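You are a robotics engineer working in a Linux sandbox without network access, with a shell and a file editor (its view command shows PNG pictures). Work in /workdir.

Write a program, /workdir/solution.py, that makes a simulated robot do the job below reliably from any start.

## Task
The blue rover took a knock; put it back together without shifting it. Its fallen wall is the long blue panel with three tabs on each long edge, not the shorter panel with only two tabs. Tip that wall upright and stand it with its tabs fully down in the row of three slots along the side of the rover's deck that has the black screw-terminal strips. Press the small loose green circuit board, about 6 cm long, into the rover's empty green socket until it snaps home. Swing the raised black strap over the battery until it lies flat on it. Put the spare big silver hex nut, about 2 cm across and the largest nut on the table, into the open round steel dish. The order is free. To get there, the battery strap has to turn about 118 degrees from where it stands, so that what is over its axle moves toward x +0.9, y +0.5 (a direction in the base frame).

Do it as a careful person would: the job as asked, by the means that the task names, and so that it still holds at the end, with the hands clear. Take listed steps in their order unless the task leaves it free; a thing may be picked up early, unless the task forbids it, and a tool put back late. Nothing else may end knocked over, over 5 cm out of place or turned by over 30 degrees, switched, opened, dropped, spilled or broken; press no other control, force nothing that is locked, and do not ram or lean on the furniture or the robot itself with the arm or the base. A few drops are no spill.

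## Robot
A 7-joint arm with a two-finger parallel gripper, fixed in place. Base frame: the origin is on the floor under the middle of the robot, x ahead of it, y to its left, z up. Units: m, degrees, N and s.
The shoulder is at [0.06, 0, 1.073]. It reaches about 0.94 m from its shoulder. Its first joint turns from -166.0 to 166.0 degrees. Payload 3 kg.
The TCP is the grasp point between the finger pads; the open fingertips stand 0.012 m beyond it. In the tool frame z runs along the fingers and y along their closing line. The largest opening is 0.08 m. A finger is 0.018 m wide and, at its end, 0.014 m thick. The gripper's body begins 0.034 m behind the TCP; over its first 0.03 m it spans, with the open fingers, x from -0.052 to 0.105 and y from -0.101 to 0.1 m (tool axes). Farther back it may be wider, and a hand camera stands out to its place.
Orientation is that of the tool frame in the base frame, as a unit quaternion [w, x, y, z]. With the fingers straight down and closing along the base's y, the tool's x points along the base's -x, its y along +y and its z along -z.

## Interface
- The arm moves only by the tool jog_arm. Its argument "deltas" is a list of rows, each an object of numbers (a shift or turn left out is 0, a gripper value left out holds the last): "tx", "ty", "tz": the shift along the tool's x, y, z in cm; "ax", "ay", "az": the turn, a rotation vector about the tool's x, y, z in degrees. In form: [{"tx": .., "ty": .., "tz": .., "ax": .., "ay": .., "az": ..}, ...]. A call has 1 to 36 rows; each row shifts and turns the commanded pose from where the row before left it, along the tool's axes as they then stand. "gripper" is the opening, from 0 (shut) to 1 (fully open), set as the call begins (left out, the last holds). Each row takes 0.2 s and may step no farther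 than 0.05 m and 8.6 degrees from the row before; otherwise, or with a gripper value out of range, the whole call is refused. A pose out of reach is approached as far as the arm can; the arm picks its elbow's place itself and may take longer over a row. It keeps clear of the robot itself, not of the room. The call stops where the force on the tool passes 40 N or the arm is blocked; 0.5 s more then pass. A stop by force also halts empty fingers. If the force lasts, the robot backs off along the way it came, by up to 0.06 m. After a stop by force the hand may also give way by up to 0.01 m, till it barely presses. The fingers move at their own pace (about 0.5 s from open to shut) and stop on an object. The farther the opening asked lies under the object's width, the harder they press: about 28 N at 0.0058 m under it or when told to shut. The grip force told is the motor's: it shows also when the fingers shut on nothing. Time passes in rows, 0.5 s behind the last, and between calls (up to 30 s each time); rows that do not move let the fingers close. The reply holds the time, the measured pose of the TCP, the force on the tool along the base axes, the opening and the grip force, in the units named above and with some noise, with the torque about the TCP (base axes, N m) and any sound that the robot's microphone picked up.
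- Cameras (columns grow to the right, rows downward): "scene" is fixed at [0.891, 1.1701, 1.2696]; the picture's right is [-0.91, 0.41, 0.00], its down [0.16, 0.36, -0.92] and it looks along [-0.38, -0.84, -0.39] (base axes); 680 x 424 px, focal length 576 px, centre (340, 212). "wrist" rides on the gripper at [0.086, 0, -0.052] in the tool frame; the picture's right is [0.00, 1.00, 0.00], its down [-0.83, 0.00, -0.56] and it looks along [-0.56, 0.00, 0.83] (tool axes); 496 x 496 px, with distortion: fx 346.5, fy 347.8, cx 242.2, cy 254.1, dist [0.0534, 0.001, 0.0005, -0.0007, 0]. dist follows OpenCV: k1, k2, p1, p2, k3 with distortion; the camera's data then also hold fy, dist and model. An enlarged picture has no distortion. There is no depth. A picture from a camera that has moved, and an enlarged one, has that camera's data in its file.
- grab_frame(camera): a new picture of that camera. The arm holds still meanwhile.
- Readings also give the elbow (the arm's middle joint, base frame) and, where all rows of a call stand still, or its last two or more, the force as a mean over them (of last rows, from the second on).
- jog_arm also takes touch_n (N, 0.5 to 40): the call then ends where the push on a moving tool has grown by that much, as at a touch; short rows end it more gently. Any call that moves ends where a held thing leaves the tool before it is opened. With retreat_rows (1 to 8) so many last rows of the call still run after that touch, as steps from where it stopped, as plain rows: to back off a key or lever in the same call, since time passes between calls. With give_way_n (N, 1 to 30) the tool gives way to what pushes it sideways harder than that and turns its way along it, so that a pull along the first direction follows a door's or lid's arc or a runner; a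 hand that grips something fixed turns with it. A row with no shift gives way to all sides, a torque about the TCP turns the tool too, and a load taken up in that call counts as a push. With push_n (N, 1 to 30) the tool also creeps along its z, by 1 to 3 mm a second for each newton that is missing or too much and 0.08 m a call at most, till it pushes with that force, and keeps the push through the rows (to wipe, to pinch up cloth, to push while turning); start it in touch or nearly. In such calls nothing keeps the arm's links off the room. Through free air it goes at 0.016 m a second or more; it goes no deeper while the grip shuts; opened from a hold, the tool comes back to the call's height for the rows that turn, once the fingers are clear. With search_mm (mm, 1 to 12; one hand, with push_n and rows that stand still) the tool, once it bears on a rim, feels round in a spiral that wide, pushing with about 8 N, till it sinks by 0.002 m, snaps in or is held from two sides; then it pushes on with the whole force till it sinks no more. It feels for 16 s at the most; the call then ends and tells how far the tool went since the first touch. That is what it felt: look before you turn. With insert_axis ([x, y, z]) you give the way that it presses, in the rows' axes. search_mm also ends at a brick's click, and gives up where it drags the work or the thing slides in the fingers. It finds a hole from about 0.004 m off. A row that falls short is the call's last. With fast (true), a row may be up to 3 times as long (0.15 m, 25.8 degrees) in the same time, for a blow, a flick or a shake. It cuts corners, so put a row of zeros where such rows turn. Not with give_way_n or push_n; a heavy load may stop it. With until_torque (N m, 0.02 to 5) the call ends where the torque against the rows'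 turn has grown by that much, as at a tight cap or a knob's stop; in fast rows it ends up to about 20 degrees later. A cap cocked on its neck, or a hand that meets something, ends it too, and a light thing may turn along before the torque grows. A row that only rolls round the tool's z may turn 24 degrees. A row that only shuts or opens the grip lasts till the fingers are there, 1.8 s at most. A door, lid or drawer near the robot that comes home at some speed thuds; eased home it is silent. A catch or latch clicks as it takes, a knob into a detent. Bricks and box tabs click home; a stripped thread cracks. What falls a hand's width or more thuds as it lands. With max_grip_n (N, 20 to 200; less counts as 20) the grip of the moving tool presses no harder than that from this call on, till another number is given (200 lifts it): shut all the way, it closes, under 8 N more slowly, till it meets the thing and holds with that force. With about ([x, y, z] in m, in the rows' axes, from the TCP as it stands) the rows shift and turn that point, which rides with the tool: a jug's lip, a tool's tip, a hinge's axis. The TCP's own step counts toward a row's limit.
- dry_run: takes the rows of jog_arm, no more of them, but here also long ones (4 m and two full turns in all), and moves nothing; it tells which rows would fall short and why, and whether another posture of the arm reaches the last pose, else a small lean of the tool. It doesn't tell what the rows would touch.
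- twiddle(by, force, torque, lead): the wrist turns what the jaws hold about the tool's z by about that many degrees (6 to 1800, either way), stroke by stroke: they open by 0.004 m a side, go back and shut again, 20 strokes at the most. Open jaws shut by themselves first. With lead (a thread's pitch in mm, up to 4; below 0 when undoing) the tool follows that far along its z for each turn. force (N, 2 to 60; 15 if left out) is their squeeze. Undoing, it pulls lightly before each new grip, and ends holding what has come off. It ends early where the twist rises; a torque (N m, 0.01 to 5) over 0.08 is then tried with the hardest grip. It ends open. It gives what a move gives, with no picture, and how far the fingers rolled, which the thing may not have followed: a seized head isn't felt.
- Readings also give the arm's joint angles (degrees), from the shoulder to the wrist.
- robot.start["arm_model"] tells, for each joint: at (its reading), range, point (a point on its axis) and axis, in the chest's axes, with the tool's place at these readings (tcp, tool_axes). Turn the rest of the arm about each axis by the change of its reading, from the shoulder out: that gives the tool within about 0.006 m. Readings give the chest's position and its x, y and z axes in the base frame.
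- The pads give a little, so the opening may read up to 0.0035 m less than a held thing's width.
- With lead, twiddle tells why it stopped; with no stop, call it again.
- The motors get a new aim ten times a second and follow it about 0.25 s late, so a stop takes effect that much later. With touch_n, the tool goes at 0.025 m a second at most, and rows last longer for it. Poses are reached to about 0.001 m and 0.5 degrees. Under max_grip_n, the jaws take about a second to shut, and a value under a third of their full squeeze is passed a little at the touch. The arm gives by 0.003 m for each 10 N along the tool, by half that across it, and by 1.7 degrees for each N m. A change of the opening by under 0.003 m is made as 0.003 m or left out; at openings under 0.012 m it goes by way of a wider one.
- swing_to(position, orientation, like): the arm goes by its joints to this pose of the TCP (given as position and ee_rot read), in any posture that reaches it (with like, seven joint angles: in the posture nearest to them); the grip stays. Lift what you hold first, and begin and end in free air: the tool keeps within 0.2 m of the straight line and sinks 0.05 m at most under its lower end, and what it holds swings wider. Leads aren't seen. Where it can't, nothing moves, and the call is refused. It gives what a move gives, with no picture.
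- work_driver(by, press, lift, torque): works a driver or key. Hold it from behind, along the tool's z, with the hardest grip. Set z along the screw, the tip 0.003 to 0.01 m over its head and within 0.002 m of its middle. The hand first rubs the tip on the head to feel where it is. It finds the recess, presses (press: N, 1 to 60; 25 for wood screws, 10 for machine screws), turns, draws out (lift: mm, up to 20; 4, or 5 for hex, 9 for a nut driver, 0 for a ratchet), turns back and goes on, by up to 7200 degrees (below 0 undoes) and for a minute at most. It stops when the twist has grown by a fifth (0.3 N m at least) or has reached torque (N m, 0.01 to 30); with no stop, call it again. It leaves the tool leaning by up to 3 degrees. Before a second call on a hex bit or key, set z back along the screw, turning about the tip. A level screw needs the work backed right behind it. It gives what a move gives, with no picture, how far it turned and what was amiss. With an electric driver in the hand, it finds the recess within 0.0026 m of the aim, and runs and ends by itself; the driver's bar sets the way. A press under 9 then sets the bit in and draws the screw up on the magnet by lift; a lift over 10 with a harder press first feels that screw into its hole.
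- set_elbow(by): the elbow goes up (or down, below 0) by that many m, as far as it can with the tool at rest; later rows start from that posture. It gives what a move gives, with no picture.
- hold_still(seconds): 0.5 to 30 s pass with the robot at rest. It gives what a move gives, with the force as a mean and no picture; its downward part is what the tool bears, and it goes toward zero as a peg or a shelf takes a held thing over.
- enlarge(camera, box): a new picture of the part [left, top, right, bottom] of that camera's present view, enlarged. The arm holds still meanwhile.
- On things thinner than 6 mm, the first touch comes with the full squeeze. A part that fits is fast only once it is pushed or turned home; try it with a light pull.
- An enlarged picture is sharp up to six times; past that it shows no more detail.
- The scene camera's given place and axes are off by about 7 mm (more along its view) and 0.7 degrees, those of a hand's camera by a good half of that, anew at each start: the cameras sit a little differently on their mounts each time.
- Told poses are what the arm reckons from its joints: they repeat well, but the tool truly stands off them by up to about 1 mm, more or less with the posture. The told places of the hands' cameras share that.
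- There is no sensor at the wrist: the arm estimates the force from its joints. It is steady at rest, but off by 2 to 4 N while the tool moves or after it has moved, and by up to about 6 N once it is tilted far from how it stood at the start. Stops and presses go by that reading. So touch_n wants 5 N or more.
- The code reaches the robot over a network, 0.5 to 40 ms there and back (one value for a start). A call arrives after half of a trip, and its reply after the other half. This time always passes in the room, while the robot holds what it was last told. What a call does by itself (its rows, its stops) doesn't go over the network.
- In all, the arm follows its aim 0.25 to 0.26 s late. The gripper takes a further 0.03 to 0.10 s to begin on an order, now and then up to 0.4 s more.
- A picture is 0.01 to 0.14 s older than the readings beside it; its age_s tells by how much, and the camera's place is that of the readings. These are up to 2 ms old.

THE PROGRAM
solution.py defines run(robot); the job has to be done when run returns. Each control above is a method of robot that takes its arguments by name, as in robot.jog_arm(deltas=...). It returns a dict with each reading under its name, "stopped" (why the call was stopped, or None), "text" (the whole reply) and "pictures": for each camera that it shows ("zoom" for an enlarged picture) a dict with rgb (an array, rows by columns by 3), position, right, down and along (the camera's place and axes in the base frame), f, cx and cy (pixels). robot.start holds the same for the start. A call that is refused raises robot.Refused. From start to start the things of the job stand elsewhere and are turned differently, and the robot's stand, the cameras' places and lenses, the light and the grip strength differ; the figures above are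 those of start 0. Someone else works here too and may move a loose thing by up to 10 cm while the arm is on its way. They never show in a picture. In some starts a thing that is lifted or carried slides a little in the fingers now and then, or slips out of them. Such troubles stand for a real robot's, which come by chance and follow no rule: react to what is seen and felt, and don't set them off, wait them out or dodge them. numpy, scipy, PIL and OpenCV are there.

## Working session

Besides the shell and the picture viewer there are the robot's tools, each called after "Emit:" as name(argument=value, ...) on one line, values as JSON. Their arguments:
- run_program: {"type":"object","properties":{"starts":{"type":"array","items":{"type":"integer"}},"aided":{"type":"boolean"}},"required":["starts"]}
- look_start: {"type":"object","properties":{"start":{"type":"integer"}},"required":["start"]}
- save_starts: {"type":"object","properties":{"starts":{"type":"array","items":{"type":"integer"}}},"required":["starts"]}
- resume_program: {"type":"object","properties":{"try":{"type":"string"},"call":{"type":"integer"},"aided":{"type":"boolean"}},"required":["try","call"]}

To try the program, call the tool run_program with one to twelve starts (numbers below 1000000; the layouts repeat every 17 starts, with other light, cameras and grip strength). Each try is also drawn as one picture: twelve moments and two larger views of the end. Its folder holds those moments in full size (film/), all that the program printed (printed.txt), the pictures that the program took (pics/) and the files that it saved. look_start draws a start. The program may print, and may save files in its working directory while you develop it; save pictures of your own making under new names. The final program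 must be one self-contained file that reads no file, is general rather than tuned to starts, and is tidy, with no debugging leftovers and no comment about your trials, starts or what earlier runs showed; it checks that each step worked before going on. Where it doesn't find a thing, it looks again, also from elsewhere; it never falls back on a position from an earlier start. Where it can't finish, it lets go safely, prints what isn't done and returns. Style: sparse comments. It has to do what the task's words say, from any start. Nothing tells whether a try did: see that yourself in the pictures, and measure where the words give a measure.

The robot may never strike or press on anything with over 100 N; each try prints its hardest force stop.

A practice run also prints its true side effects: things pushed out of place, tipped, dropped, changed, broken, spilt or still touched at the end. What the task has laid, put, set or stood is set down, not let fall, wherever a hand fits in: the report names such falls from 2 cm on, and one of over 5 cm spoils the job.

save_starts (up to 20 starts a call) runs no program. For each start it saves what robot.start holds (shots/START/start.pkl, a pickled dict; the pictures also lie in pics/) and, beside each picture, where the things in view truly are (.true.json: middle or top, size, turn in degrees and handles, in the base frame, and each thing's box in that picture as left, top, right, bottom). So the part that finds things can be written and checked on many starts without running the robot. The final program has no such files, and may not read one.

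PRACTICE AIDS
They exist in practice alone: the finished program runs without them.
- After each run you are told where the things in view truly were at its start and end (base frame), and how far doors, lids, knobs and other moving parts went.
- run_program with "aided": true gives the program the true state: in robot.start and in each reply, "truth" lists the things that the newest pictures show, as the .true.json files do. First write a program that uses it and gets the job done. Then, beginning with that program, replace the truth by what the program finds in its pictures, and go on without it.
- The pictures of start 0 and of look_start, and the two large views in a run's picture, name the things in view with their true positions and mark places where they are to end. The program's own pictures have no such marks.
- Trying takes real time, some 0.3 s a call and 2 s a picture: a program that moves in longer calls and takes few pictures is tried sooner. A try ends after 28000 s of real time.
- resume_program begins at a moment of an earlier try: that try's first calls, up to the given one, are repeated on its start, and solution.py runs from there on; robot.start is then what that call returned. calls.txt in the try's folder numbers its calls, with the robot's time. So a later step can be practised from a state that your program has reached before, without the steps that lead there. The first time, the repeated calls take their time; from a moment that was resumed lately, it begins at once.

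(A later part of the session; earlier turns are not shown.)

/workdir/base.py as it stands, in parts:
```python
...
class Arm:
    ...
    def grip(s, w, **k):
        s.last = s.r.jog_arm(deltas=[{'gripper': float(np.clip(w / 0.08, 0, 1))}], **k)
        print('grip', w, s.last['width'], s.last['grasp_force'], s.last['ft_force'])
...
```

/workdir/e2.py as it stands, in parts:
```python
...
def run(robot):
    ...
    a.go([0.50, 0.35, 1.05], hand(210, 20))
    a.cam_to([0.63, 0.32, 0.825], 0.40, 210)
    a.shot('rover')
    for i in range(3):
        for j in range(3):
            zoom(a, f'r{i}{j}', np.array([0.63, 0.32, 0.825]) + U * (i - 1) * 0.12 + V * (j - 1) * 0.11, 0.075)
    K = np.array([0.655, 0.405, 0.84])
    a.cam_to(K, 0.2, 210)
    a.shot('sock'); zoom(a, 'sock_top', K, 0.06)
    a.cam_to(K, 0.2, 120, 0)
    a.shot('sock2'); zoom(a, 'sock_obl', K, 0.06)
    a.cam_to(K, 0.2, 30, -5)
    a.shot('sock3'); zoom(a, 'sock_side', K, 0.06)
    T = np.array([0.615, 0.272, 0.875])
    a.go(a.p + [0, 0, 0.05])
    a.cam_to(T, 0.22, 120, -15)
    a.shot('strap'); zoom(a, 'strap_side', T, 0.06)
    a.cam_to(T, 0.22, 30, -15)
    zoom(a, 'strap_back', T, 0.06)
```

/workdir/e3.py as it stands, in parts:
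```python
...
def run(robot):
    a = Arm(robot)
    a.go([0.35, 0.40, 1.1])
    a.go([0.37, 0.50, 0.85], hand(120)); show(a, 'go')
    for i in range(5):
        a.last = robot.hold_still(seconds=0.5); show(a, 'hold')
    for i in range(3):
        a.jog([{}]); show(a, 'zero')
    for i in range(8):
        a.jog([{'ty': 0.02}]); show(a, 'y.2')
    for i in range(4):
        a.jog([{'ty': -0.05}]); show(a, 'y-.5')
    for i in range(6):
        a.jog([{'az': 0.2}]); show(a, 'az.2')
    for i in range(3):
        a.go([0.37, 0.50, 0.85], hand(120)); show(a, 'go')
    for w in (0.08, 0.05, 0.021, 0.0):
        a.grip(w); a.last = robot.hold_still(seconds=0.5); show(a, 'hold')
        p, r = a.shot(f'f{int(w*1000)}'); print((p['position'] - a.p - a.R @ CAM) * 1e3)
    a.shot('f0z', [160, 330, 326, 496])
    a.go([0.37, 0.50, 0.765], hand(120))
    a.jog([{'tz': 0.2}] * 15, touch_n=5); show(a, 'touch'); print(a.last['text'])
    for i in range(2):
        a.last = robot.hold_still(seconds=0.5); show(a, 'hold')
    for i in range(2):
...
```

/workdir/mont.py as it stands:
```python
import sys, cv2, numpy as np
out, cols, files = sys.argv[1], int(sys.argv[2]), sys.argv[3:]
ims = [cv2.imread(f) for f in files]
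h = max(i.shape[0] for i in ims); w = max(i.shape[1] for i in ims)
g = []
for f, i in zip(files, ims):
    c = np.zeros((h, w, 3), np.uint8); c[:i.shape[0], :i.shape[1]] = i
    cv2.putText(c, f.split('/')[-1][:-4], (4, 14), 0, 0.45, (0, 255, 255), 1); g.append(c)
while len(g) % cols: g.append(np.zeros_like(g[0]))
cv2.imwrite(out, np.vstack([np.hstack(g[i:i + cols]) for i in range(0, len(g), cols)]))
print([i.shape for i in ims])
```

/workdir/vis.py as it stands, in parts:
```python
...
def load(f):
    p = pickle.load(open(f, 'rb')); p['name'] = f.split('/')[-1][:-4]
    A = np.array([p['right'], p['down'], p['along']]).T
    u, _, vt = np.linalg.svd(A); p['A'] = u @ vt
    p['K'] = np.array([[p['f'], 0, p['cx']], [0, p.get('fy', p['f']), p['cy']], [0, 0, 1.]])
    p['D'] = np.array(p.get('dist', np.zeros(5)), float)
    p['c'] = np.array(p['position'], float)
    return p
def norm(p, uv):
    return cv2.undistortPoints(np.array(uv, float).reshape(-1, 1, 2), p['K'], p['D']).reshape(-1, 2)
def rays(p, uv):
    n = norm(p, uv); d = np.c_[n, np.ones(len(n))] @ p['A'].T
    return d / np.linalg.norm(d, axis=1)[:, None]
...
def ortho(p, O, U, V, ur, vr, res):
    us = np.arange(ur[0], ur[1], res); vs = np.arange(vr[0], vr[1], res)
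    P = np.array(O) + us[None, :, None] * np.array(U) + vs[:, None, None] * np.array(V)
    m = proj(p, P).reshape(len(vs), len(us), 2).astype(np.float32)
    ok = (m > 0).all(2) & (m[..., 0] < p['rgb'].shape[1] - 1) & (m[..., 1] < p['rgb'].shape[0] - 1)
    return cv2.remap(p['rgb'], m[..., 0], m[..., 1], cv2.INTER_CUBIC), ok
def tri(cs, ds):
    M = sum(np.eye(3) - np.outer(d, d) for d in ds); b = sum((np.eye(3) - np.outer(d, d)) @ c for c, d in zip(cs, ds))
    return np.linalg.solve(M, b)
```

```bash
cd /workdir; head -22 runs/004_start0/printed.txt; sed -i "s/deltas=\[{'gripper': float(np.clip(w \/ 0.08, 0, 1))}\], \*\*k/deltas=[{}], gripper=float(np.clip(w \/ 0.08, 0, 1)), **k/" base.py; python3 - <<'EOF'
s=open('e3.py').read()
i=s.index("    for i in range(5):\n        a.last"); j=s.index("    for w in (0.08")
open('e3.py','w').write(s[:i]+s[j:])
EOF
cat base.py e3.py > solution.py
```

```text
go [0.35 0.4  1.1 ] err mm [ 0.4 -0.7 -0.2] deg 0.0 F [0.2, 0.0, -1.1] w 0.0799 0.2 None [51.3, -10.4, 2.8, 125.9, 0.5, 64.5, 53.8]
go [0.37 0.5  0.85] err mm [-0.2  0.1 -0.9] deg 0.16 F [-1.1, -0.3, 0.8] w 0.0799 0.1 None [50.7, 25.7, 7.5, 119.0, -5.7, 35.7, -57.9]
go         6.8 [0.3702, 0.4999, 0.8509] [0.001, 0.866, -0.5, 0.001] [-1.1, -0.3, 0.8] 0.0799 0.1 None
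hold       7.9 [0.3697, 0.4991, 0.8498] [0.001, 0.866, -0.5, 0.001] [-1.2, -0.2, 0.3] 0.0799 0.2 None
hold       8.9 [0.3697, 0.4992, 0.8497] [0.001, 0.866, -0.5, 0.001] [-1.1, -0.2, 0.3] 0.0799 0.1 None
hold       10.0 [0.3697, 0.4992, 0.8497] [0.001, 0.866, -0.5, 0.001] [-1.2, -0.2, 0.3] 0.0799 0.0 None
hold       11.0 [0.3697, 0.4992, 0.8497] [0.001, 0.866, -0.5, 0.001] [-1.2, -0.2, 0.4] 0.0799 0.1 None
hold       12.0 [0.3697, 0.4992, 0.8497] [0.001, 0.866, -0.5, 0.001] [-1.1, -0.2, 0.3] 0.0799 0.1 None
zero       13.5 [0.3707, 0.4988, 0.85] [0.001, 0.866, -0.5, 0.001] [-1.3, 0.0, 0.3] 0.0799 0.2 None
zero       14.3 [0.3706, 0.4989, 0.8499] [0.001, 0.866, -0.5, 0.001] [-1.3, -0.1, 0.3] 0.0799 0.1 None
zero       15.0 [0.3706, 0.4989, 0.85] [0.001, 0.866, -0.5, 0.001] [-1.3, -0.1, 0.3] 0.0799 0.0 None
y.2        15.8 [0.3706, 0.4989, 0.85] [0.001, 0.866, -0.5, 0.001] [-1.4, -0.1, 0.3] 0.0799 0.1 None
y.2        16.5 [0.3706, 0.4989, 0.85] [0.001, 0.866, -0.5, 0.001] [-1.3, 0.0, 0.3] 0.0799 0.0 None
y.2        17.3 [0.3706, 0.4989, 0.85] [0.001, 0.866, -0.5, 0.001] [-1.3, 0.0, 0.2] 0.0799 0.0 None
y.2        18.0 [0.3695, 0.4994, 0.8497] [0.001, 0.866, -0.5, 0.001] [-0.5, -0.3, 0.1] 0.0799 0.0 None
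y.2        18.8 [0.3696, 0.4994, 0.8498] [0.001, 0.866, -0.5, 0.001] [-0.5, -0.3, 0.1] 0.0799 0.1 None
y.2        19.5 [0.3692, 0.4983, 0.8497] [0.001, 0.866, -0.5, 0.001] [-0.2, 0.3, 0.1] 0.0799 0.1 None
y.2        20.3 [0.3692, 0.4984, 0.8498] [0.001, 0.866, -0.5, 0.001] [-0.2, 0.3, 0.0] 0.0799 0.1 None
y.2        21.0 [0.3692, 0.4984, 0.8498] [0.001, 0.866, -0.5, 0.001] [-0.2, 0.2, 0.1] 0.0799 0.1 None
y-.5       21.8 [0.3692, 0.4984, 0.8498] [0.001, 0.866, -0.5, 0.001] [-0.3, 0.3, 0.1] 0.0799 0.1 None
y-.5       22.5 [0.3697, 0.4992, 0.8498] [0.001, 0.866, -0.5, 0.001] [-0.4, -0.2, 0.5] 0.0799 0.1 None
y-.5       23.2 [0.3707, 0.4988, 0.85] [0.001, 0.866, -0.5, 0.001] [-0.6, 0.3, 1.3] 0.0799 0.1 None
```

Emit:
run_program(starts=[0], aided=true)

```text
start 0: the program ran to its end; ended at 36 s after 39 calls; force stops 0; side effects: none; picture: runs/005_start0/film.png
truly, at the start (base frame, m): slotted wall panel middle [0.269, 0.518, 0.746], turned -60.0 degrees; far deck slots top [0.508, 0.282, 0.812], turned 120.0 degrees; rover chassis middle [0.574, 0.429, 0.805], turned 120.0 degrees; battery strap middle [0.61, 0.269, 0.88], turned to 120.0 degrees (shut -3.0, open 170.0); nut middle [0.403, 0.615, 0.744], turned 135.0 degrees; steel parts dish middle [0.322, 0.7, 0.752], turned -138.0 degrees; work lamp switch middle [0.113, 0.585, 0.774], slid to 0.008 (shut 0.0, open 0.008); work lamp cord middle [0.077, 0.701, 0.754]
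truly, at the end (base frame, m): slotted wall panel middle [0.269, 0.518, 0.746], turned -60.0 degrees; rover chassis middle [0.574, 0.429, 0.805], turned 120.0 degrees; battery strap middle [0.611, 0.269, 0.88], turned to 120.2 degrees (shut -3.0, open 170.0); nut middle [0.403, 0.615, 0.744], turned 135.0 degrees; steel parts dish middle [0.322, 0.7, 0.752], turned -138.0 degrees; controller module middle [0.446, 0.544, 0.742], turned 135.0 degrees; work lamp switch middle [0.113, 0.585, 0.774], slid to 0.008 (shut 0.0, open 0.008); alcohol pad tin middle [0.184, 0.721, 0.749], turned 135.0 degrees; timber stand middle [0.63, 0.321, 0.776], turned 120.0 degrees; nail brush middle [0.297, 0.806, 0.757], turned -155.0 degrees; rover battery middle [0.636, 0.307, 0.839], turned 120.0 degrees; wire offcut middle [0.557, 0.786, 0.741], turned 100.0 degrees; mandrel card middle [0.713, 0.582, 0.742], turned 136.0 degrees; work lamp cord middle [0.077, 0.701, 0.754]; cutting bit card middle [0.735, 0.538, 0.743], turned 136.0 degrees; cordless glue gun middle [0.719, 0.675, 0.754], turned 96.0 degrees
truly, parts that move: battery strap turns from -3 (shut) to 170 (open) degrees: 120 at the start, 120 to 120.2 on the way, 120.2 at the end; work lamp switch slides from 0 (shut) to 8 (open) mm: 8 at the start, 8 to 8 on the way, 8 at the end; drive wheel turns from 0 (shut) to 360 (open) degrees: 0 at the start, 0 to 0 on the way, 0 at the end
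[0.0, 0.0001, 1.0]]
stopped in row 9: the force on the tool changed by as much as was asked; the commanded pose now lies on the row's line, as far along as the tool got
hold       20.1 [0.369, 0.501, 0.7529] [0.001, 0.867, -0.499, 0.001] [-0.8, 2.7, 0.9] 0.0 21.8 None
hold       21.2 [0.369, 0.501, 0.7528] [0.001, 0.867, -0.499, 0.001] [-0.8, 2.7, 0.9] 0.0 21.6 None
zero       21.9 [0.369, 0.5009, 0.7528] [0.001, 0.867, -0.499, 0.001] [-0.9, 2.5, 1.1] 0.0 21.8 None
zero       22.7 [0.3691, 0.5009, 0.7529] [0.001, 0.867, -0.499, 0.001] [-0.8, 2.5, 1.1] 0.0 22.0 None
z1         23.4 [0.3688, 0.5004, 0.7526] [0.002, 0.867, -0.498, 0.003] [0.5, 1.2, 2.4] 0.0 21.8 None
z1         24.2 [0.369, 0.5006, 0.7524] [0.001, 0.867, -0.498, 0.003] [0.1, 1.4, 3.7] 0.0 21.8 None
z1         24.9 [0.369, 0.5006, 0.7524] [0.001, 0.867, -0.498, 0.003] [-1.1, -0.3, 7.1] 0.0 21.8 None
z1         25.6 [0.369, 0.5006, 0.7524] [0.001, 0.867, -0.498, 0.003] [-1.6, -1.2, 9.1] 0.0 21.6 None
z1         26.4 [0.369, 0.5006, 0.7524] [0.001, 0.867, -0.498, 0.003] [-2.2, -2.1, 11.6] 0.0 22.7 None
zero       27.1 [0.369, 0.5006, 0.7524] [0.001, 0.867, -0.498, 0.003] [-2.1, -2.0, 11.4] 0.0 21.6 None
zero       27.9 [0.369, 0.5006, 0.7524] [0.001, 0.867, -0.498, 0.003] [-2.1, -2.0, 11.3] 0.0 22.2 None
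push       29.4 [0.369, 0.5006, 0.7523] [0.0, 0.867, -0.498, 0.003] [-2.6, -3.0, 13.8] 0.0 22.2 None
clock: 29.4
position: [0.369, 0.5006, 0.7523]
ee_rot: [0.0, 0.867, -0.498, 0.003]
ft_force: [-2.6, -3.0, 13.8]
mean force: [-2.84, -3.2, 14.33]
ft_torque: [-0.45, 0.06, -0.17]
width: 0.0
grasp_force: 22.2
joint angles: [53.2, 38.4, 4.7, 116.0, -7.6, 25.9, -56.5]
elbow: [0.2113, 0.213, 1.2689]
joints allow a turn about the tool's z of: [220.0, -180.0]
chest position: [-0.0003, -0.0002, 1.0729]
chest axes: [[1.0, 0.0, 0.0003], [0.0, 1.0, 0.0003], [-0.0003, -0.0003, 1.0]]
zero       30.2 [0.369, 0.5006, 0.7523] [0.0, 0.867, -0.498, 0.003] [-2.7, -2.9, 13.7] 0.0 21.7 None
z-10       30.9 [0.3696, 0.4999, 0.7553] [0.001, 0.867, -0.499, -0.001] [0.6, 0.3, -0.4] 0.0 22.5 None
go [0.37 0.5  0.85] err mm [ 0.2  0.7 -0.5] deg 0.27 F [0.3, -0.1, 0.5] w 0.0 21.4 None [50.2, 25.6, 7.9, 119.4, -5.7, 35.2, -58.1]
grip 0.05 0.05 0.0 [0.5, -0.5, 0.0]
go [0.37 0.5  0.85] err mm [-1.   0.2  0. ] deg 0.46 F [-0.1, 2.7, 1.0] w 0.05 0.1 None [63.3, 25.7, -5.2, 119.1, 4.4, 35.3, 5.4]
would fall short: row 1 (row 1: the arm is stretched; short by 0.28 m and 0.0 degrees; no clear posture reaches the last pose from here)
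```

```bash
cd /workdir/runs/005_start0; head -32 printed.txt | cut -c1-200; python3 ../../mont.py ../../v/m.png 3 f80.png f21.png f0z.png side.png side3.png side4.png
```

```text
go [0.35 0.4  1.1 ] err mm [ 0.6 -0.6  0.2] deg 0.0 F [-0.1, 0.0, -0.7] w 0.0799 0.2 None [51.3, -10.4, 2.8, 126.0, 0.5, 64.4, 53.8]
go [0.37 0.5  0.85] err mm [-0.3  0.3 -0.5] deg 0.16 F [-0.4, 0.4, 0.9] w 0.0799 0.1 None [50.6, 25.8, 7.6, 119.0, -5.9, 35.7, -57.8]
go         7.6 [0.3703, 0.4997, 0.8505] [0.001, 0.866, -0.5, 0.001] [-0.4, 0.4, 0.9] 0.0799 0.1 None
grip 0.08 0.0799 0.1 [-0.4, 0.4, 0.9]
hold       9.4 [0.3703, 0.4997, 0.8505] [0.001, 0.866, -0.5, 0.002] [-0.3, 0.4, 0.9] 0.0799 0.1 None
[ 0.83049809 -1.9155109  -0.88339895]
grip 0.05 0.05 0.0 [-0.5, 0.5, 0.9]
hold       11.4 [0.3711, 0.4994, 0.8503] [0.001, 0.866, -0.5, 0.002] [-0.4, 0.5, 0.9] 0.05 0.0 None
[ 0.83049809 -2.3155109  -0.88339895]
grip 0.021 0.0209 0.1 [-0.5, 0.4, 1.0]
hold       13.5 [0.3711, 0.4994, 0.8503] [0.001, 0.866, -0.5, 0.002] [-0.5, 0.4, 1.0] 0.0209 0.1 None
[ 0.83049809 -2.3155109  -0.88339895]
grip 0.0 0.0 21.8 [-0.5, 0.4, 1.0]
hold       15.5 [0.3711, 0.4994, 0.8503] [0.001, 0.866, -0.5, 0.002] [-0.4, 0.4, 1.0] 0.0 21.8 None
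[ 0.83049809 -2.3155109  -0.88339895]
go [0.37  0.5   0.765] err mm [ 0.9 -0.9 -0.2] deg 0.52 F [0.5, -0.1, 0.9] w 0.0 22.4 None [50.9, 36.7, 6.8, 116.8, -8.1, 26.7, -56.4]
touch      19.1 [0.3692, 0.5012, 0.7527] [0.001, 0.867, -0.499, 0.002] [0.2, 2.4, 1.4] 0.0 21.8 stopped in row 9: the force on the tool changed by as much as was asked; the commanded pose now lies on 
clock: 19.1
position: [0.3692, 0.5012, 0.7527]
ee_rot: [0.001, 0.867, -0.499, 0.002]
ft_force: [0.2, 2.4, 1.4]
ft_torque: [-0.2, -0.1, 0.18]
width: 0.0
grasp_force: 21.8
joint angles: [53.1, 38.4, 4.8, 116.0, -7.4, 26.0, -56.7]
elbow: [0.2113, 0.2129, 1.27]
joints allow a turn about the tool's z of: [220.0, -180.0]
chest position: [-0.0, 0.0002, 1.0729]
chest axes: [[1.0, -0.0001, 0.0], [0.0001, 1.0, -0.0001], [0.0, 0.0001, 1.0]]
stopped in row 9: the force on the tool changed by as much as was asked; the commanded pose now lies on the row's line, as far along as the tool got
hold       20.1 [0.369, 0.501, 0.7529] [0.001, 0.867, -0.499, 0.001] [-0.8, 2.7, 0.9] 0.0 21.8 None
hold       21.2 [0.369, 0.501, 0.7528] [0.001, 0.867, -0.499, 0.001] [-0.8, 2.7, 0.9] 0.0 21.6 None
[(496, 496, 3), (496, 496, 3), (496, 496, 3), (424, 680, 3), (424, 680, 3), (424, 680, 3)]
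```

View /workdir/v/m.png

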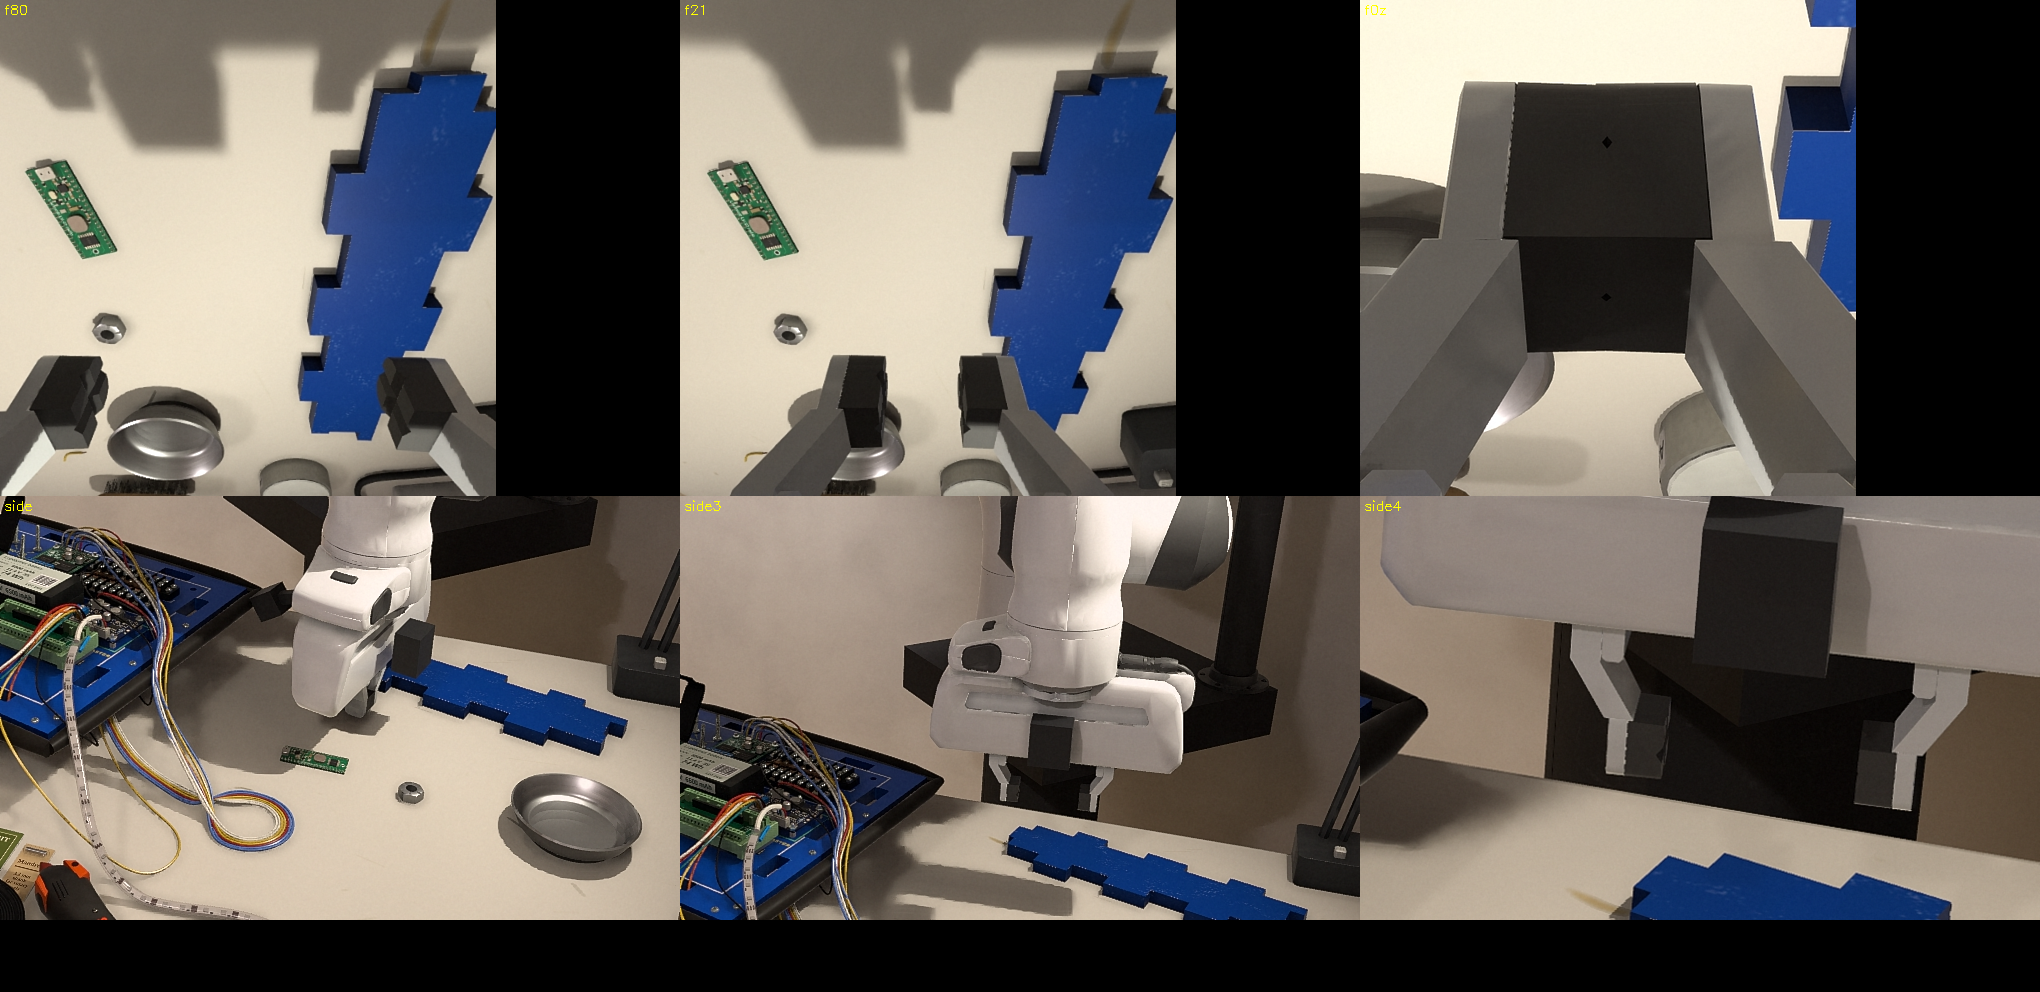

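```bash
cd /workdir; cat > t.py <<'EOF'
from vis import *
from base import rotm
rs=[];zs=[]
for s in range(17):
    d=pickle.load(open(f'shots/{s}/start.pkl','rb')); p=d['pictures']['wrist']; R=np.array(d['arm_model']['tool_axes']).T
    A=np.array([p['right'],p['down'],p['along']]).T
    rs.append((R.T@A).ravel()); zs.append(np.r_[p['position']-d['position'], np.array(d['arm_model']['tcp'])+d['chest position']-d['position']]*1e3)
print(np.round(np.mean(rs,0),4).reshape(3,3), np.std(rs,0).max()); print(np.round(zs,1))
M=np.mean(rs,0).reshape(3,3)
rows=[];b=[]
for f in glob.glob('runs/00[235]_start0/*.pkl'):
    p=load(f)
    if 'sc' in p['name'] or 'side' in p['name']: continue
    R=p['A']@M.T; rows.append(np.c_[R,np.eye(3)]); b.append(p['c']-p['tcp'])
A=np.vstack(rows); b=np.concatenate(b)*1e3
s=least_squares(lambda x:A@x-b,np.linalg.lstsq(A,b)[0],loss='cauchy',f_scale=0.1); print(s.x, np.median(abs(s.fun)))
EOF
python3 t.py
```

```text
[[ 1.000e-04 -8.270e-01 -5.621e-01]
 [ 1.000e+00  3.000e-04 -2.000e-04]
 [ 3.000e-04 -5.621e-01  8.270e-01]] 0.0009484830397376098
[[-85.9  -2.   51.5  -0.2  -0.1   0. ]
 [-87.9   0.8  51.3   0.    0.1  -0.1]
 [-87.5  -0.9  51.2  -0.1   0.2  -0.2]
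 [-87.    1.2  51.4   0.1   0.3   0.1]
 [-86.9  -1.3  51.4   0.2   0.   -0.1]
 [-87.2   1.   51.4   0.2   0.    0.1]
 [-84.9  -0.8  50.9   0.3   0.2  -0.1]
 [-87.8   0.5  51.6   0.    0.    0.1]
 [-85.   -1.5  51.4   0.3   0.3   0. ]
 [-87.5   0.5  51.4   0.3  -0.1  -0. ]
 [-85.1  -0.7  51.5   0.   -0.1   0.1]
 [-87.6   1.3  51.2   0.2   0.1   0. ]
 [-86.1  -1.3  51.6   0.4   0.    0.2]
 [-85.6   1.   51.3  -0.2   0.   -0.5]
 [-88.2   0.2  51.1  -0.3   0.   -0.1]
 [-84.9   0.6  51.6  -0.4  -0.2   0.2]
 [-87.4   1.3  51.3   0.    0.2  -0.1]]
[ 86.31088491   0.36141719 -51.51978193   0.83538048  -1.91912937
  -0.27321519] 0.11450430980786308
```

```bash
cd /workdir; cat > ba.py <<'EOF'
from vis import *
import sys
d = sys.argv[1]
M = np.array([[0, -0.827, -0.5622], [1, 0, 0], [0, -0.5622, 0.827]]); u, _, vt = np.linalg.svd(M); M = u @ vt
pics = [load(f) for f in sorted(glob.glob(d + '/*.pkl')) if not any(k in f for k in ('scene',))]
for p in pics: p['R'] = p['A'] @ M.T; p['c'] = p['c'] - np.array([0.835, -1.92, -0.27]) * 1e-3
sift = cv2.SIFT_create(enable_precise_upscale=True, contrastThreshold=0.02)
for p in pics:
    g = cv2.cvtColor(p['rgb'], cv2.COLOR_RGB2GRAY)
    k, p['des'] = sift.detectAndCompute(g, None); p['uv'] = np.array([a.pt for a in k]); p['ray'] = rays(p, p['uv'])
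bf = cv2.BFMatcher(); obs = []
keys = {}
for p in pics: p['g'] = keys.setdefault(tuple(np.round(p['tcp'], 4)), len(keys))
for i, j in itertools.combinations(range(len(pics)), 2):
    a, b = pics[i], pics[j]
    if a['g'] == b['g']: continue
    o = []
    for m, m2 in bf.knnMatch(a['des'], b['des'], k=2):
        if m.distance > 0.7 * m2.distance: continue
        d1, d2 = a['ray'][m.queryIdx], b['ray'][m.trainIdx]
        if d1 @ d2 > 0.995: continue
        P = tri([a['c'], b['c']], [d1, d2])
        if not 0.73 < P[2] < 0.9 or np.linalg.norm(np.cross(P - a['c'], d1)) > 0.005: continue
        s = np.hypot(np.linalg.norm(P - a['c']) / a['f'], np.linalg.norm(P - b['c']) / b['f']) * 0.3e3
        o.append((i, j, a['uv'][m.queryIdx], b['uv'][m.trainIdx], s))
    if len(o) > 5: obs += o
I = np.array([o[0] for o in obs]); J = np.array([o[1] for o in obs]); UI = np.array([o[2] for o in obs]); UJ = np.array([o[3] for o in obs]); S = np.array([o[4] for o in obs])
G = len(keys)
def cams(x):
    out = []
    for p in pics:
        e = x[8 + 6 * p['g']: 14 + 6 * p['g']]
        c = p['c'] + p['R'] @ x[:3] * 1e-3 + e[:3] * 1e-3
        A = Rot.from_rotvec(e[3:], degrees=True).as_matrix() @ p['R'] @ Rot.from_rotvec(x[3:6], degrees=True).as_matrix() @ M
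        K = p['K'].copy(); K[:2, 2] -= x[7] if p['D'].any() else x[6]
        out.append(dict(p, c=c, A=A, K=K))
    return out
def res(x, w):
    cs = cams(x); di = np.zeros((len(I), 3)); dj = di.copy()
    for k, p in enumerate(cs):
        if (I == k).any(): di[I == k] = rays(p, UI[I == k])
        if (J == k).any(): dj[J == k] = rays(p, UJ[J == k])
    C = np.array([p['c'] for p in cs]); n = np.cross(di, dj); n /= np.linalg.norm(n, axis=1)[:, None]
    r = ((C[I] - C[J]) * n).sum(1) * 1e3 / S
    r = np.sign(r) * np.sqrt(np.log1p((r / w[1]) ** 2)) * w[1]
    e = x[8:].reshape(G, 6)
    return np.r_[r, x[:3] / 5, x[3:6] / 0.5, x[6:8] / 1, (e[:, :3] / 0.3 * w[0]).ravel(), (e[:, 3:] / 0.05 * w[0]).ravel()]
for w in (100, 1):
    x = np.zeros(8 + 6 * G)
    for sc in (10, 3, 1):
        s = least_squares(res, x, args=((w, sc),), max_nfev=20); x = s.x
    r = res(x, (w, 1000))[:len(I)]
    print(w, np.round(x[:8], 3), 'med', np.median(abs(r)), (abs(r) < 3).mean())
    if w == 1: print(np.round(x[8:].reshape(G, 6), 2))
pickle.dump({p['name']: {k: v for k, v in p.items() if k not in ('des', 'uv', 'ray')} for p in cams(x)}, open(d + '/cal.pk', 'wb'))
EOF
time python3 ba.py runs/003_start0
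cat > t.py <<'EOF'
from vis import *
P=pickle.load(open('runs/003_start0/cal.pk','rb'))
a=np.radians(120); U=np.array([np.cos(a),np.sin(a),0]); V=np.array([np.sin(a),-np.cos(a),0])
O=np.array([0.63,0.321,0.825]); res=0.00025
acc=0;W=0
for n in P:
    if n[0]=='r' and n[1].isdigit():
        im,ok=ortho(P[n],O,U,V,(-0.18,0.18),(-0.18,0.18),res)
        w=cv2.distanceTransform(ok.astype(np.uint8),cv2.DIST_L2,3)[...,None]**2
        acc=acc+im*w;W=W+w
im=(255*(acc/(W+1e-6)/255)**0.7).astype(np.uint8)
for k in range(-160,161,20):
    q=int((k*1e-3+0.18)/res); cv2.putText(im,str(k),(q-10,12),0,0.4,(255,255,0),1); cv2.putText(im,str(k),(0,q+4),0,0.4,(255,255,0),1)
    cv2.line(im,(q,14),(q,24),(255,255,0)); cv2.line(im,(34,q),(44,q),(255,255,0))
cv2.imwrite('v/m.png',im[...,::-1])
EOF
python3 t.py
```

```text
100 [-1.042 -0.208 -0.406  0.225 -0.318 -0.173  0.188  0.342] med 0.8324194517357604 0.8717842323651452
1 [-1.582 -0.142 -1.011  0.246 -0.153 -0.137  0.435  0.393] med 0.5558582682105804 0.8813278008298755
[[ 0.11  0.08  0.03  0.01 -0.01  0.  ]
 [-0.   -0.    0.   -0.   -0.    0.  ]
 [-0.11 -0.08 -0.03 -0.01  0.01 -0.01]
 [ 0.09 -0.02 -0.27 -0.03  0.03 -0.03]
 [-0.05  0.15  0.04 -0.03 -0.02  0.04]
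 [ 0.18 -0.2   0.34  0.04 -0.03 -0.04]
 [-0.03  0.    0.15 -0.    0.01  0.  ]
 [-0.05 -0.11 -0.32 -0.    0.01  0.  ]
 [-0.01  0.33 -0.07  0.04  0.01  0.03]
 [-0.12 -0.15  0.11 -0.02 -0.02 -0.01]]
real	0m15.545s
user	0m21.769s
sys	0m0.459s
```

View /workdir/v/m.png

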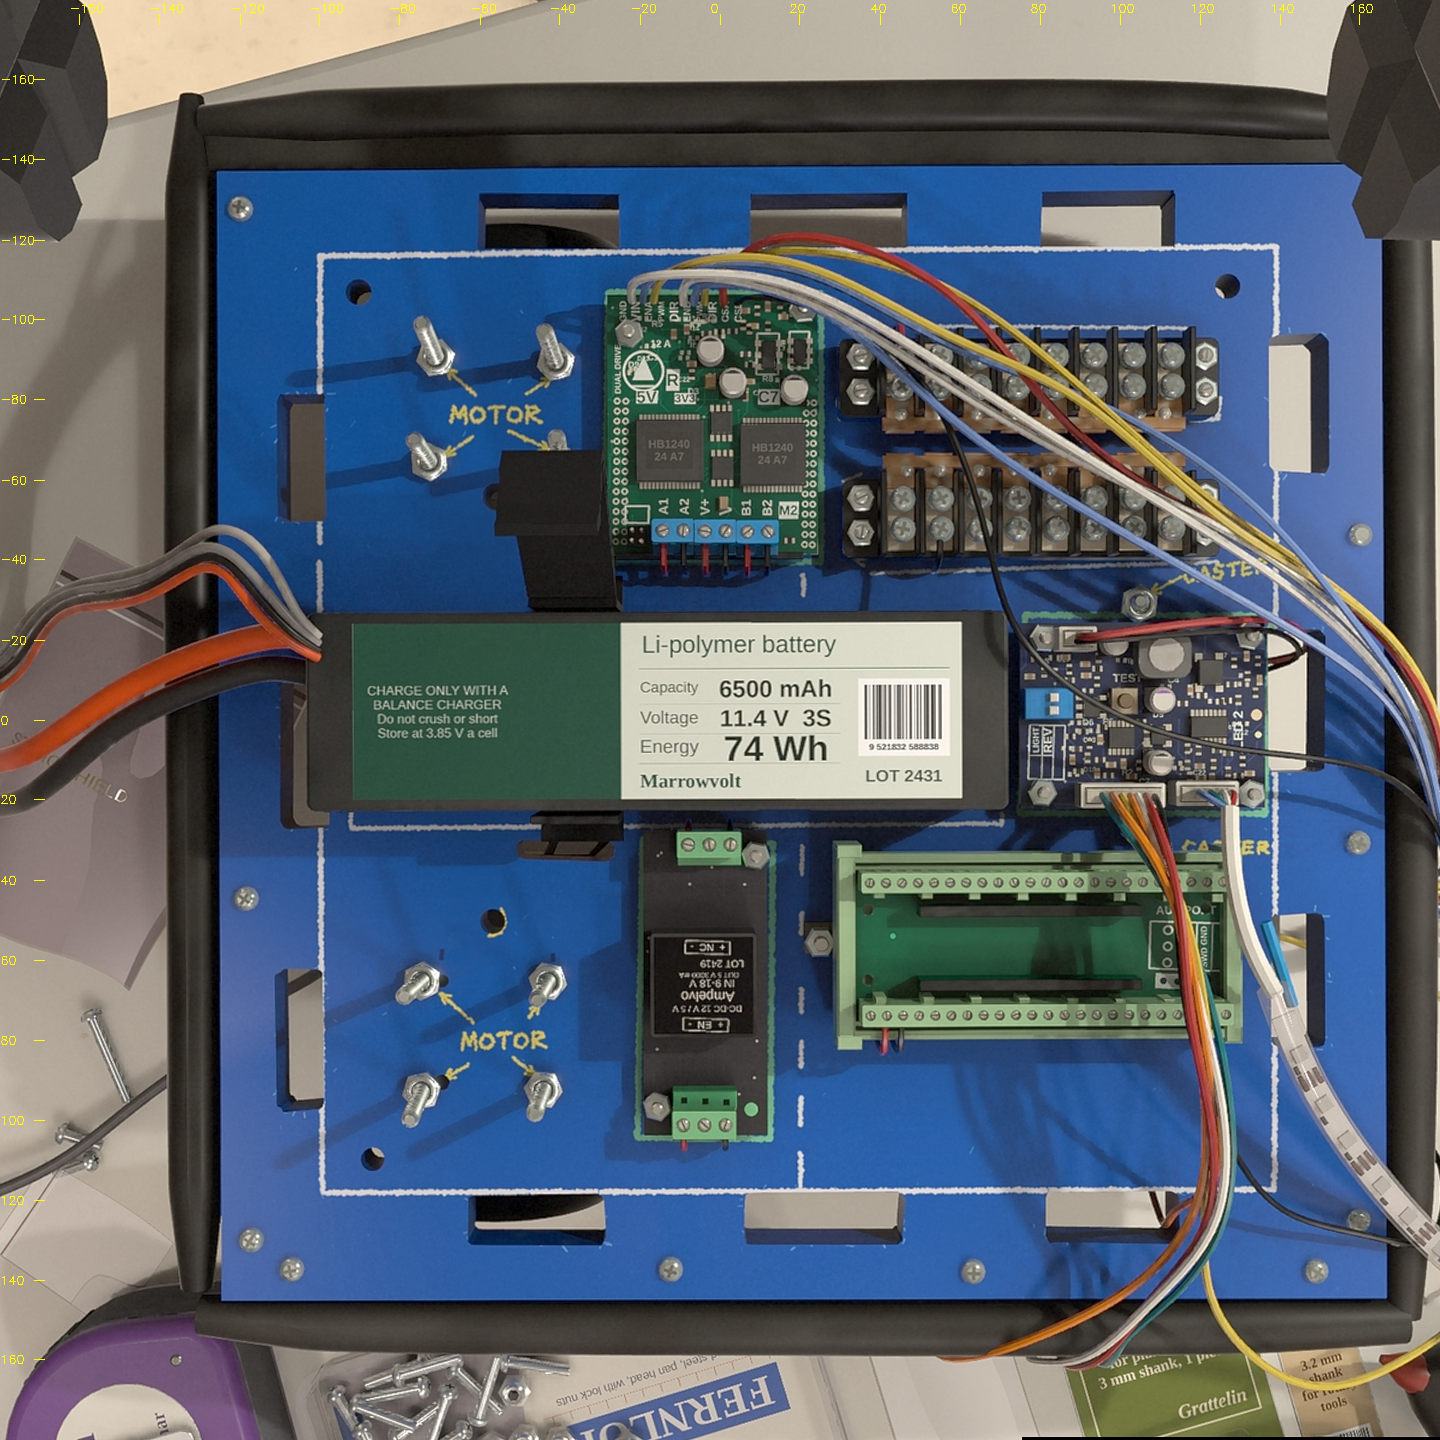

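```bash
cd /workdir; cat > t.py <<'EOF'
from vis import *
P=pickle.load(open('runs/003_start0/cal.pk','rb'))
M = np.array([[0, -0.827, -0.5622], [1, 0, 0], [0, -0.5622, 0.827]]); u, _, vt = np.linalg.svd(M); M = u @ vt
def cal(p):
    R=p['A']@M.T; p['c']=p['c']-np.array([0.835,-1.92,-0.27])*1e-3+R@np.array([-1.58,-0.14,-1.0])*1e-3
    p['A']=R@Rot.from_rotvec([0.246,-0.153,-0.137],degrees=True).as_matrix()@M; p['K'][:2,2]-=0.45; return p
def grid(im,u0,v0,res,step=10):
    im=(255*(im/255)**0.7).astype(np.uint8)
    for k in range(-200,200,step):
        q=int(round((k*1e-3-u0)/res)); cv2.putText(im,str(k),(q-10,12),0,0.35,(255,255,0),1); cv2.line(im,(q,14),(q,24),(255,255,0))
        q=int(round((k*1e-3-v0)/res)); cv2.putText(im,str(k),(0,q+4),0,0.35,(255,255,0),1); cv2.line(im,(30,q),(40,q),(255,255,0))
    return im
if __name__=='__main__':
    a=np.radians(119.7); U=np.array([np.cos(a),np.sin(a),0]); V=np.array([np.sin(a),-np.cos(a),0])
    O=np.array([0.508,0.282,0.825]); res=0.00015
    acc=0;W=0
    for n in ('slot0','slot1','slot2'):
        im,ok=ortho(P[n],O,U,V,(-0.14,0.14),(-0.025,0.025),res)
        w=cv2.distanceTransform(ok.astype(np.uint8),cv2.DIST_L2,3)[...,None]**2
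        acc=acc+im*w;W=W+w
    A=grid(acc/(W+1e-6),-0.14,-0.025,res)
    p=cal(load('runs/002_start0/panel_z.pkl'))
    a=np.radians(120); U=np.array([np.cos(a),np.sin(a),0]); V=np.array([np.sin(a),-np.cos(a),0])
    im,ok=ortho(p,[0.269,0.518,0.7527],U,V,(-0.14,0.14),(-0.045,0.045),res)
    B=grid(im,-0.14,-0.045,res)
    cv2.imwrite('v/m.png',np.vstack([A,B])[...,::-1])
EOF
cp t.py c0.py; python3 t.py
```

```text
(no output)
```

View /workdir/v/m.png

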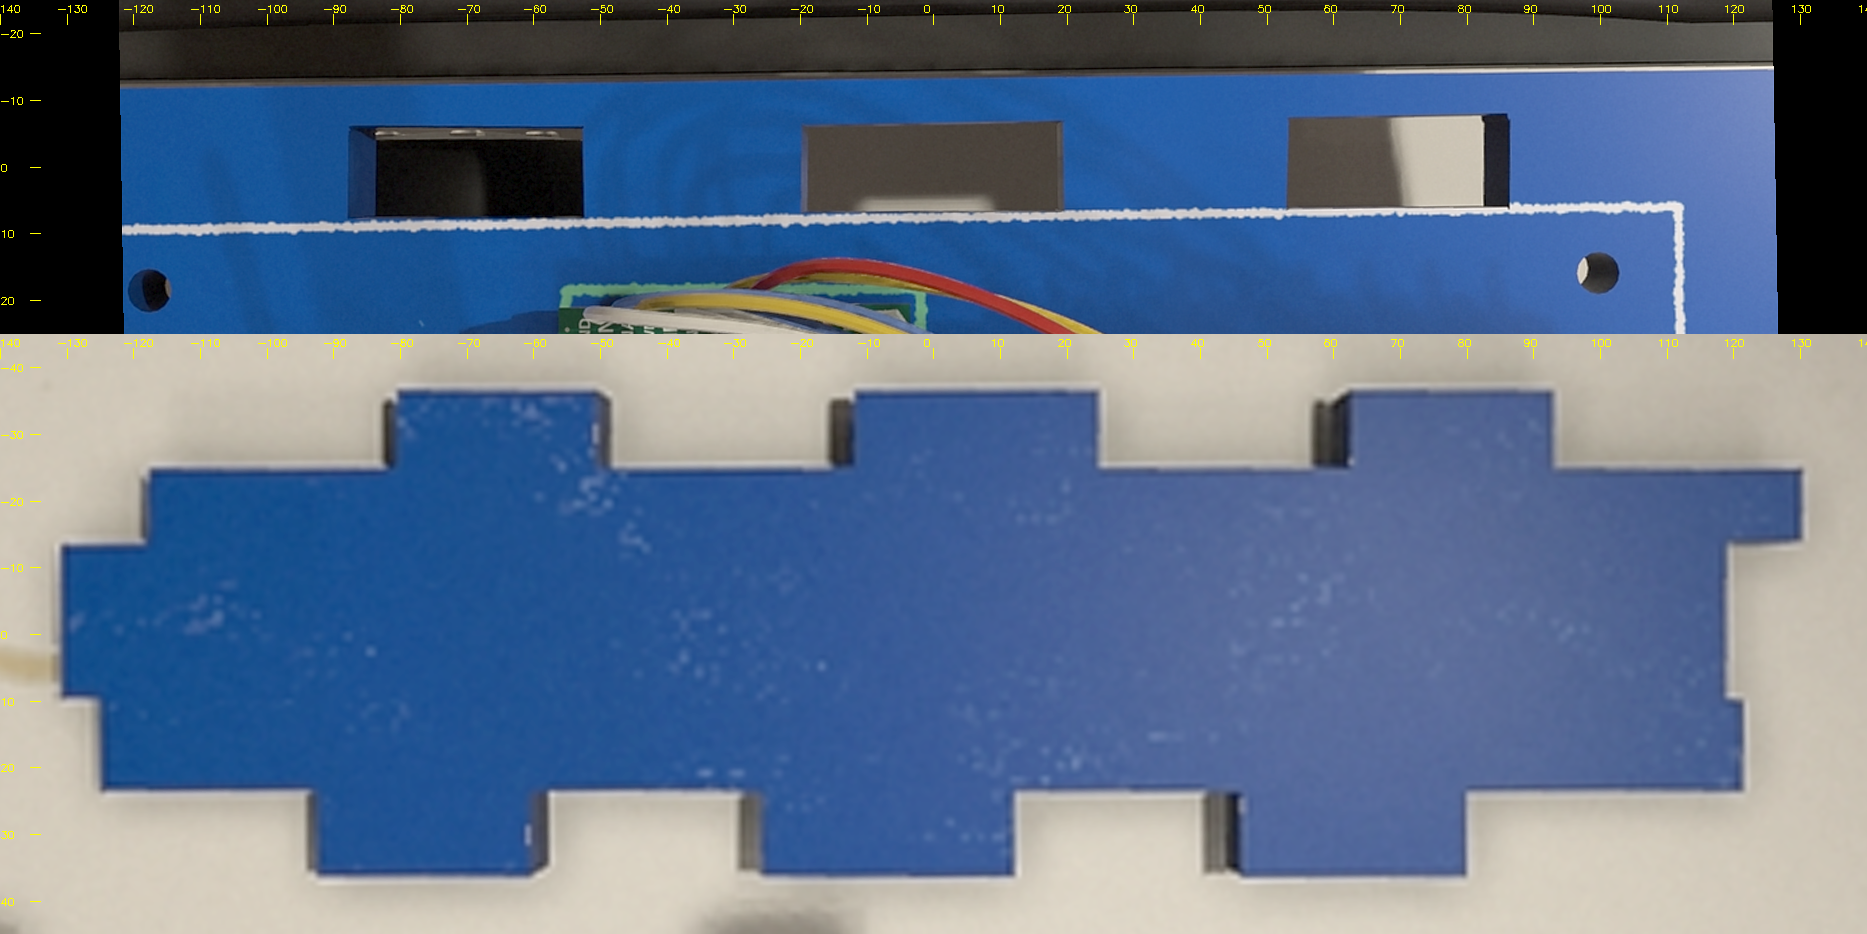

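```bash
cd /workdir; cat > t.py <<'EOF'
from c0 import *
a=np.radians(120.35); U=np.array([np.cos(a),np.sin(a),0]); V=np.array([np.sin(a),-np.cos(a),0])
O=np.array([0.508,0.282,0.])
ur,vr,res=(-0.005,0.115),(0.145,0.215),0.000125
names=['sock_top','sock_obl','sock_side','r11','r12','r21','r22']
zs=np.arange(0.822,0.885,0.0005); best=None
def nrm(im):
    g=np.log(cv2.cvtColor(im,cv2.COLOR_RGB2GRAY).astype(np.float32)+8); g=cv2.GaussianBlur(g,(0,0),1.5)
    g=g-cv2.GaussianBlur(g,(0,0),6); return g/np.sqrt(cv2.GaussianBlur(g*g,(0,0),6)+1e-3)
S=[]
for z in zs:
    ims=[ortho(P[n],O+[0,0,z],U,V,ur,vr,res) for n in names]
    g=[nrm(i)*ok for i,ok in ims]
    S.append(cv2.GaussianBlur(g[0]*sum(g[1:]),(0,0),5))
S=np.array(S); H=zs[S.argmax(0)]
hv=cv2.applyColorMap(np.clip((H-0.825)/0.035*255,0,255).astype(np.uint8),cv2.COLORMAP_TURBO)[...,::-1].copy()
for y in range(20,H.shape[0],32):
    for x in range(50,H.shape[1],70):
        cv2.putText(hv,f'{(H[y,x]-0.825)*1e3:.1f}',(x-12,y+4),0,0.4,(255,255,255),1)
im=lambda n,z:grid(ortho(P[n],O+[0,0,z],U,V,ur,vr,res)[0]*1.0,ur[0],vr[0],res)
import vis
def grid(im,u0,v0,res,step=5):
    im=(255*(im/255)**0.55).astype(np.uint8)
    for k in range(-200,300,step):
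        q=int(round((k*1e-3-u0)/res)); cv2.putText(im,str(k),(q-10,12),0,0.35,(255,255,0),1); cv2.line(im,(q,14),(q,24),(255,255,0))
        q=int(round((k*1e-3-v0)/res)); cv2.putText(im,str(k),(0,q+4),0,0.35,(255,255,0),1); cv2.line(im,(30,q),(40,q),(255,255,0))
    return im
z=0.8425
cv2.imwrite('v/m.png',np.vstack([np.hstack([im('sock_top',z),hv]),np.hstack([im('sock_obl',z),im('sock_side',z)])])[...,::-1])
EOF
python3 t.py
```

```text
(no output)
```

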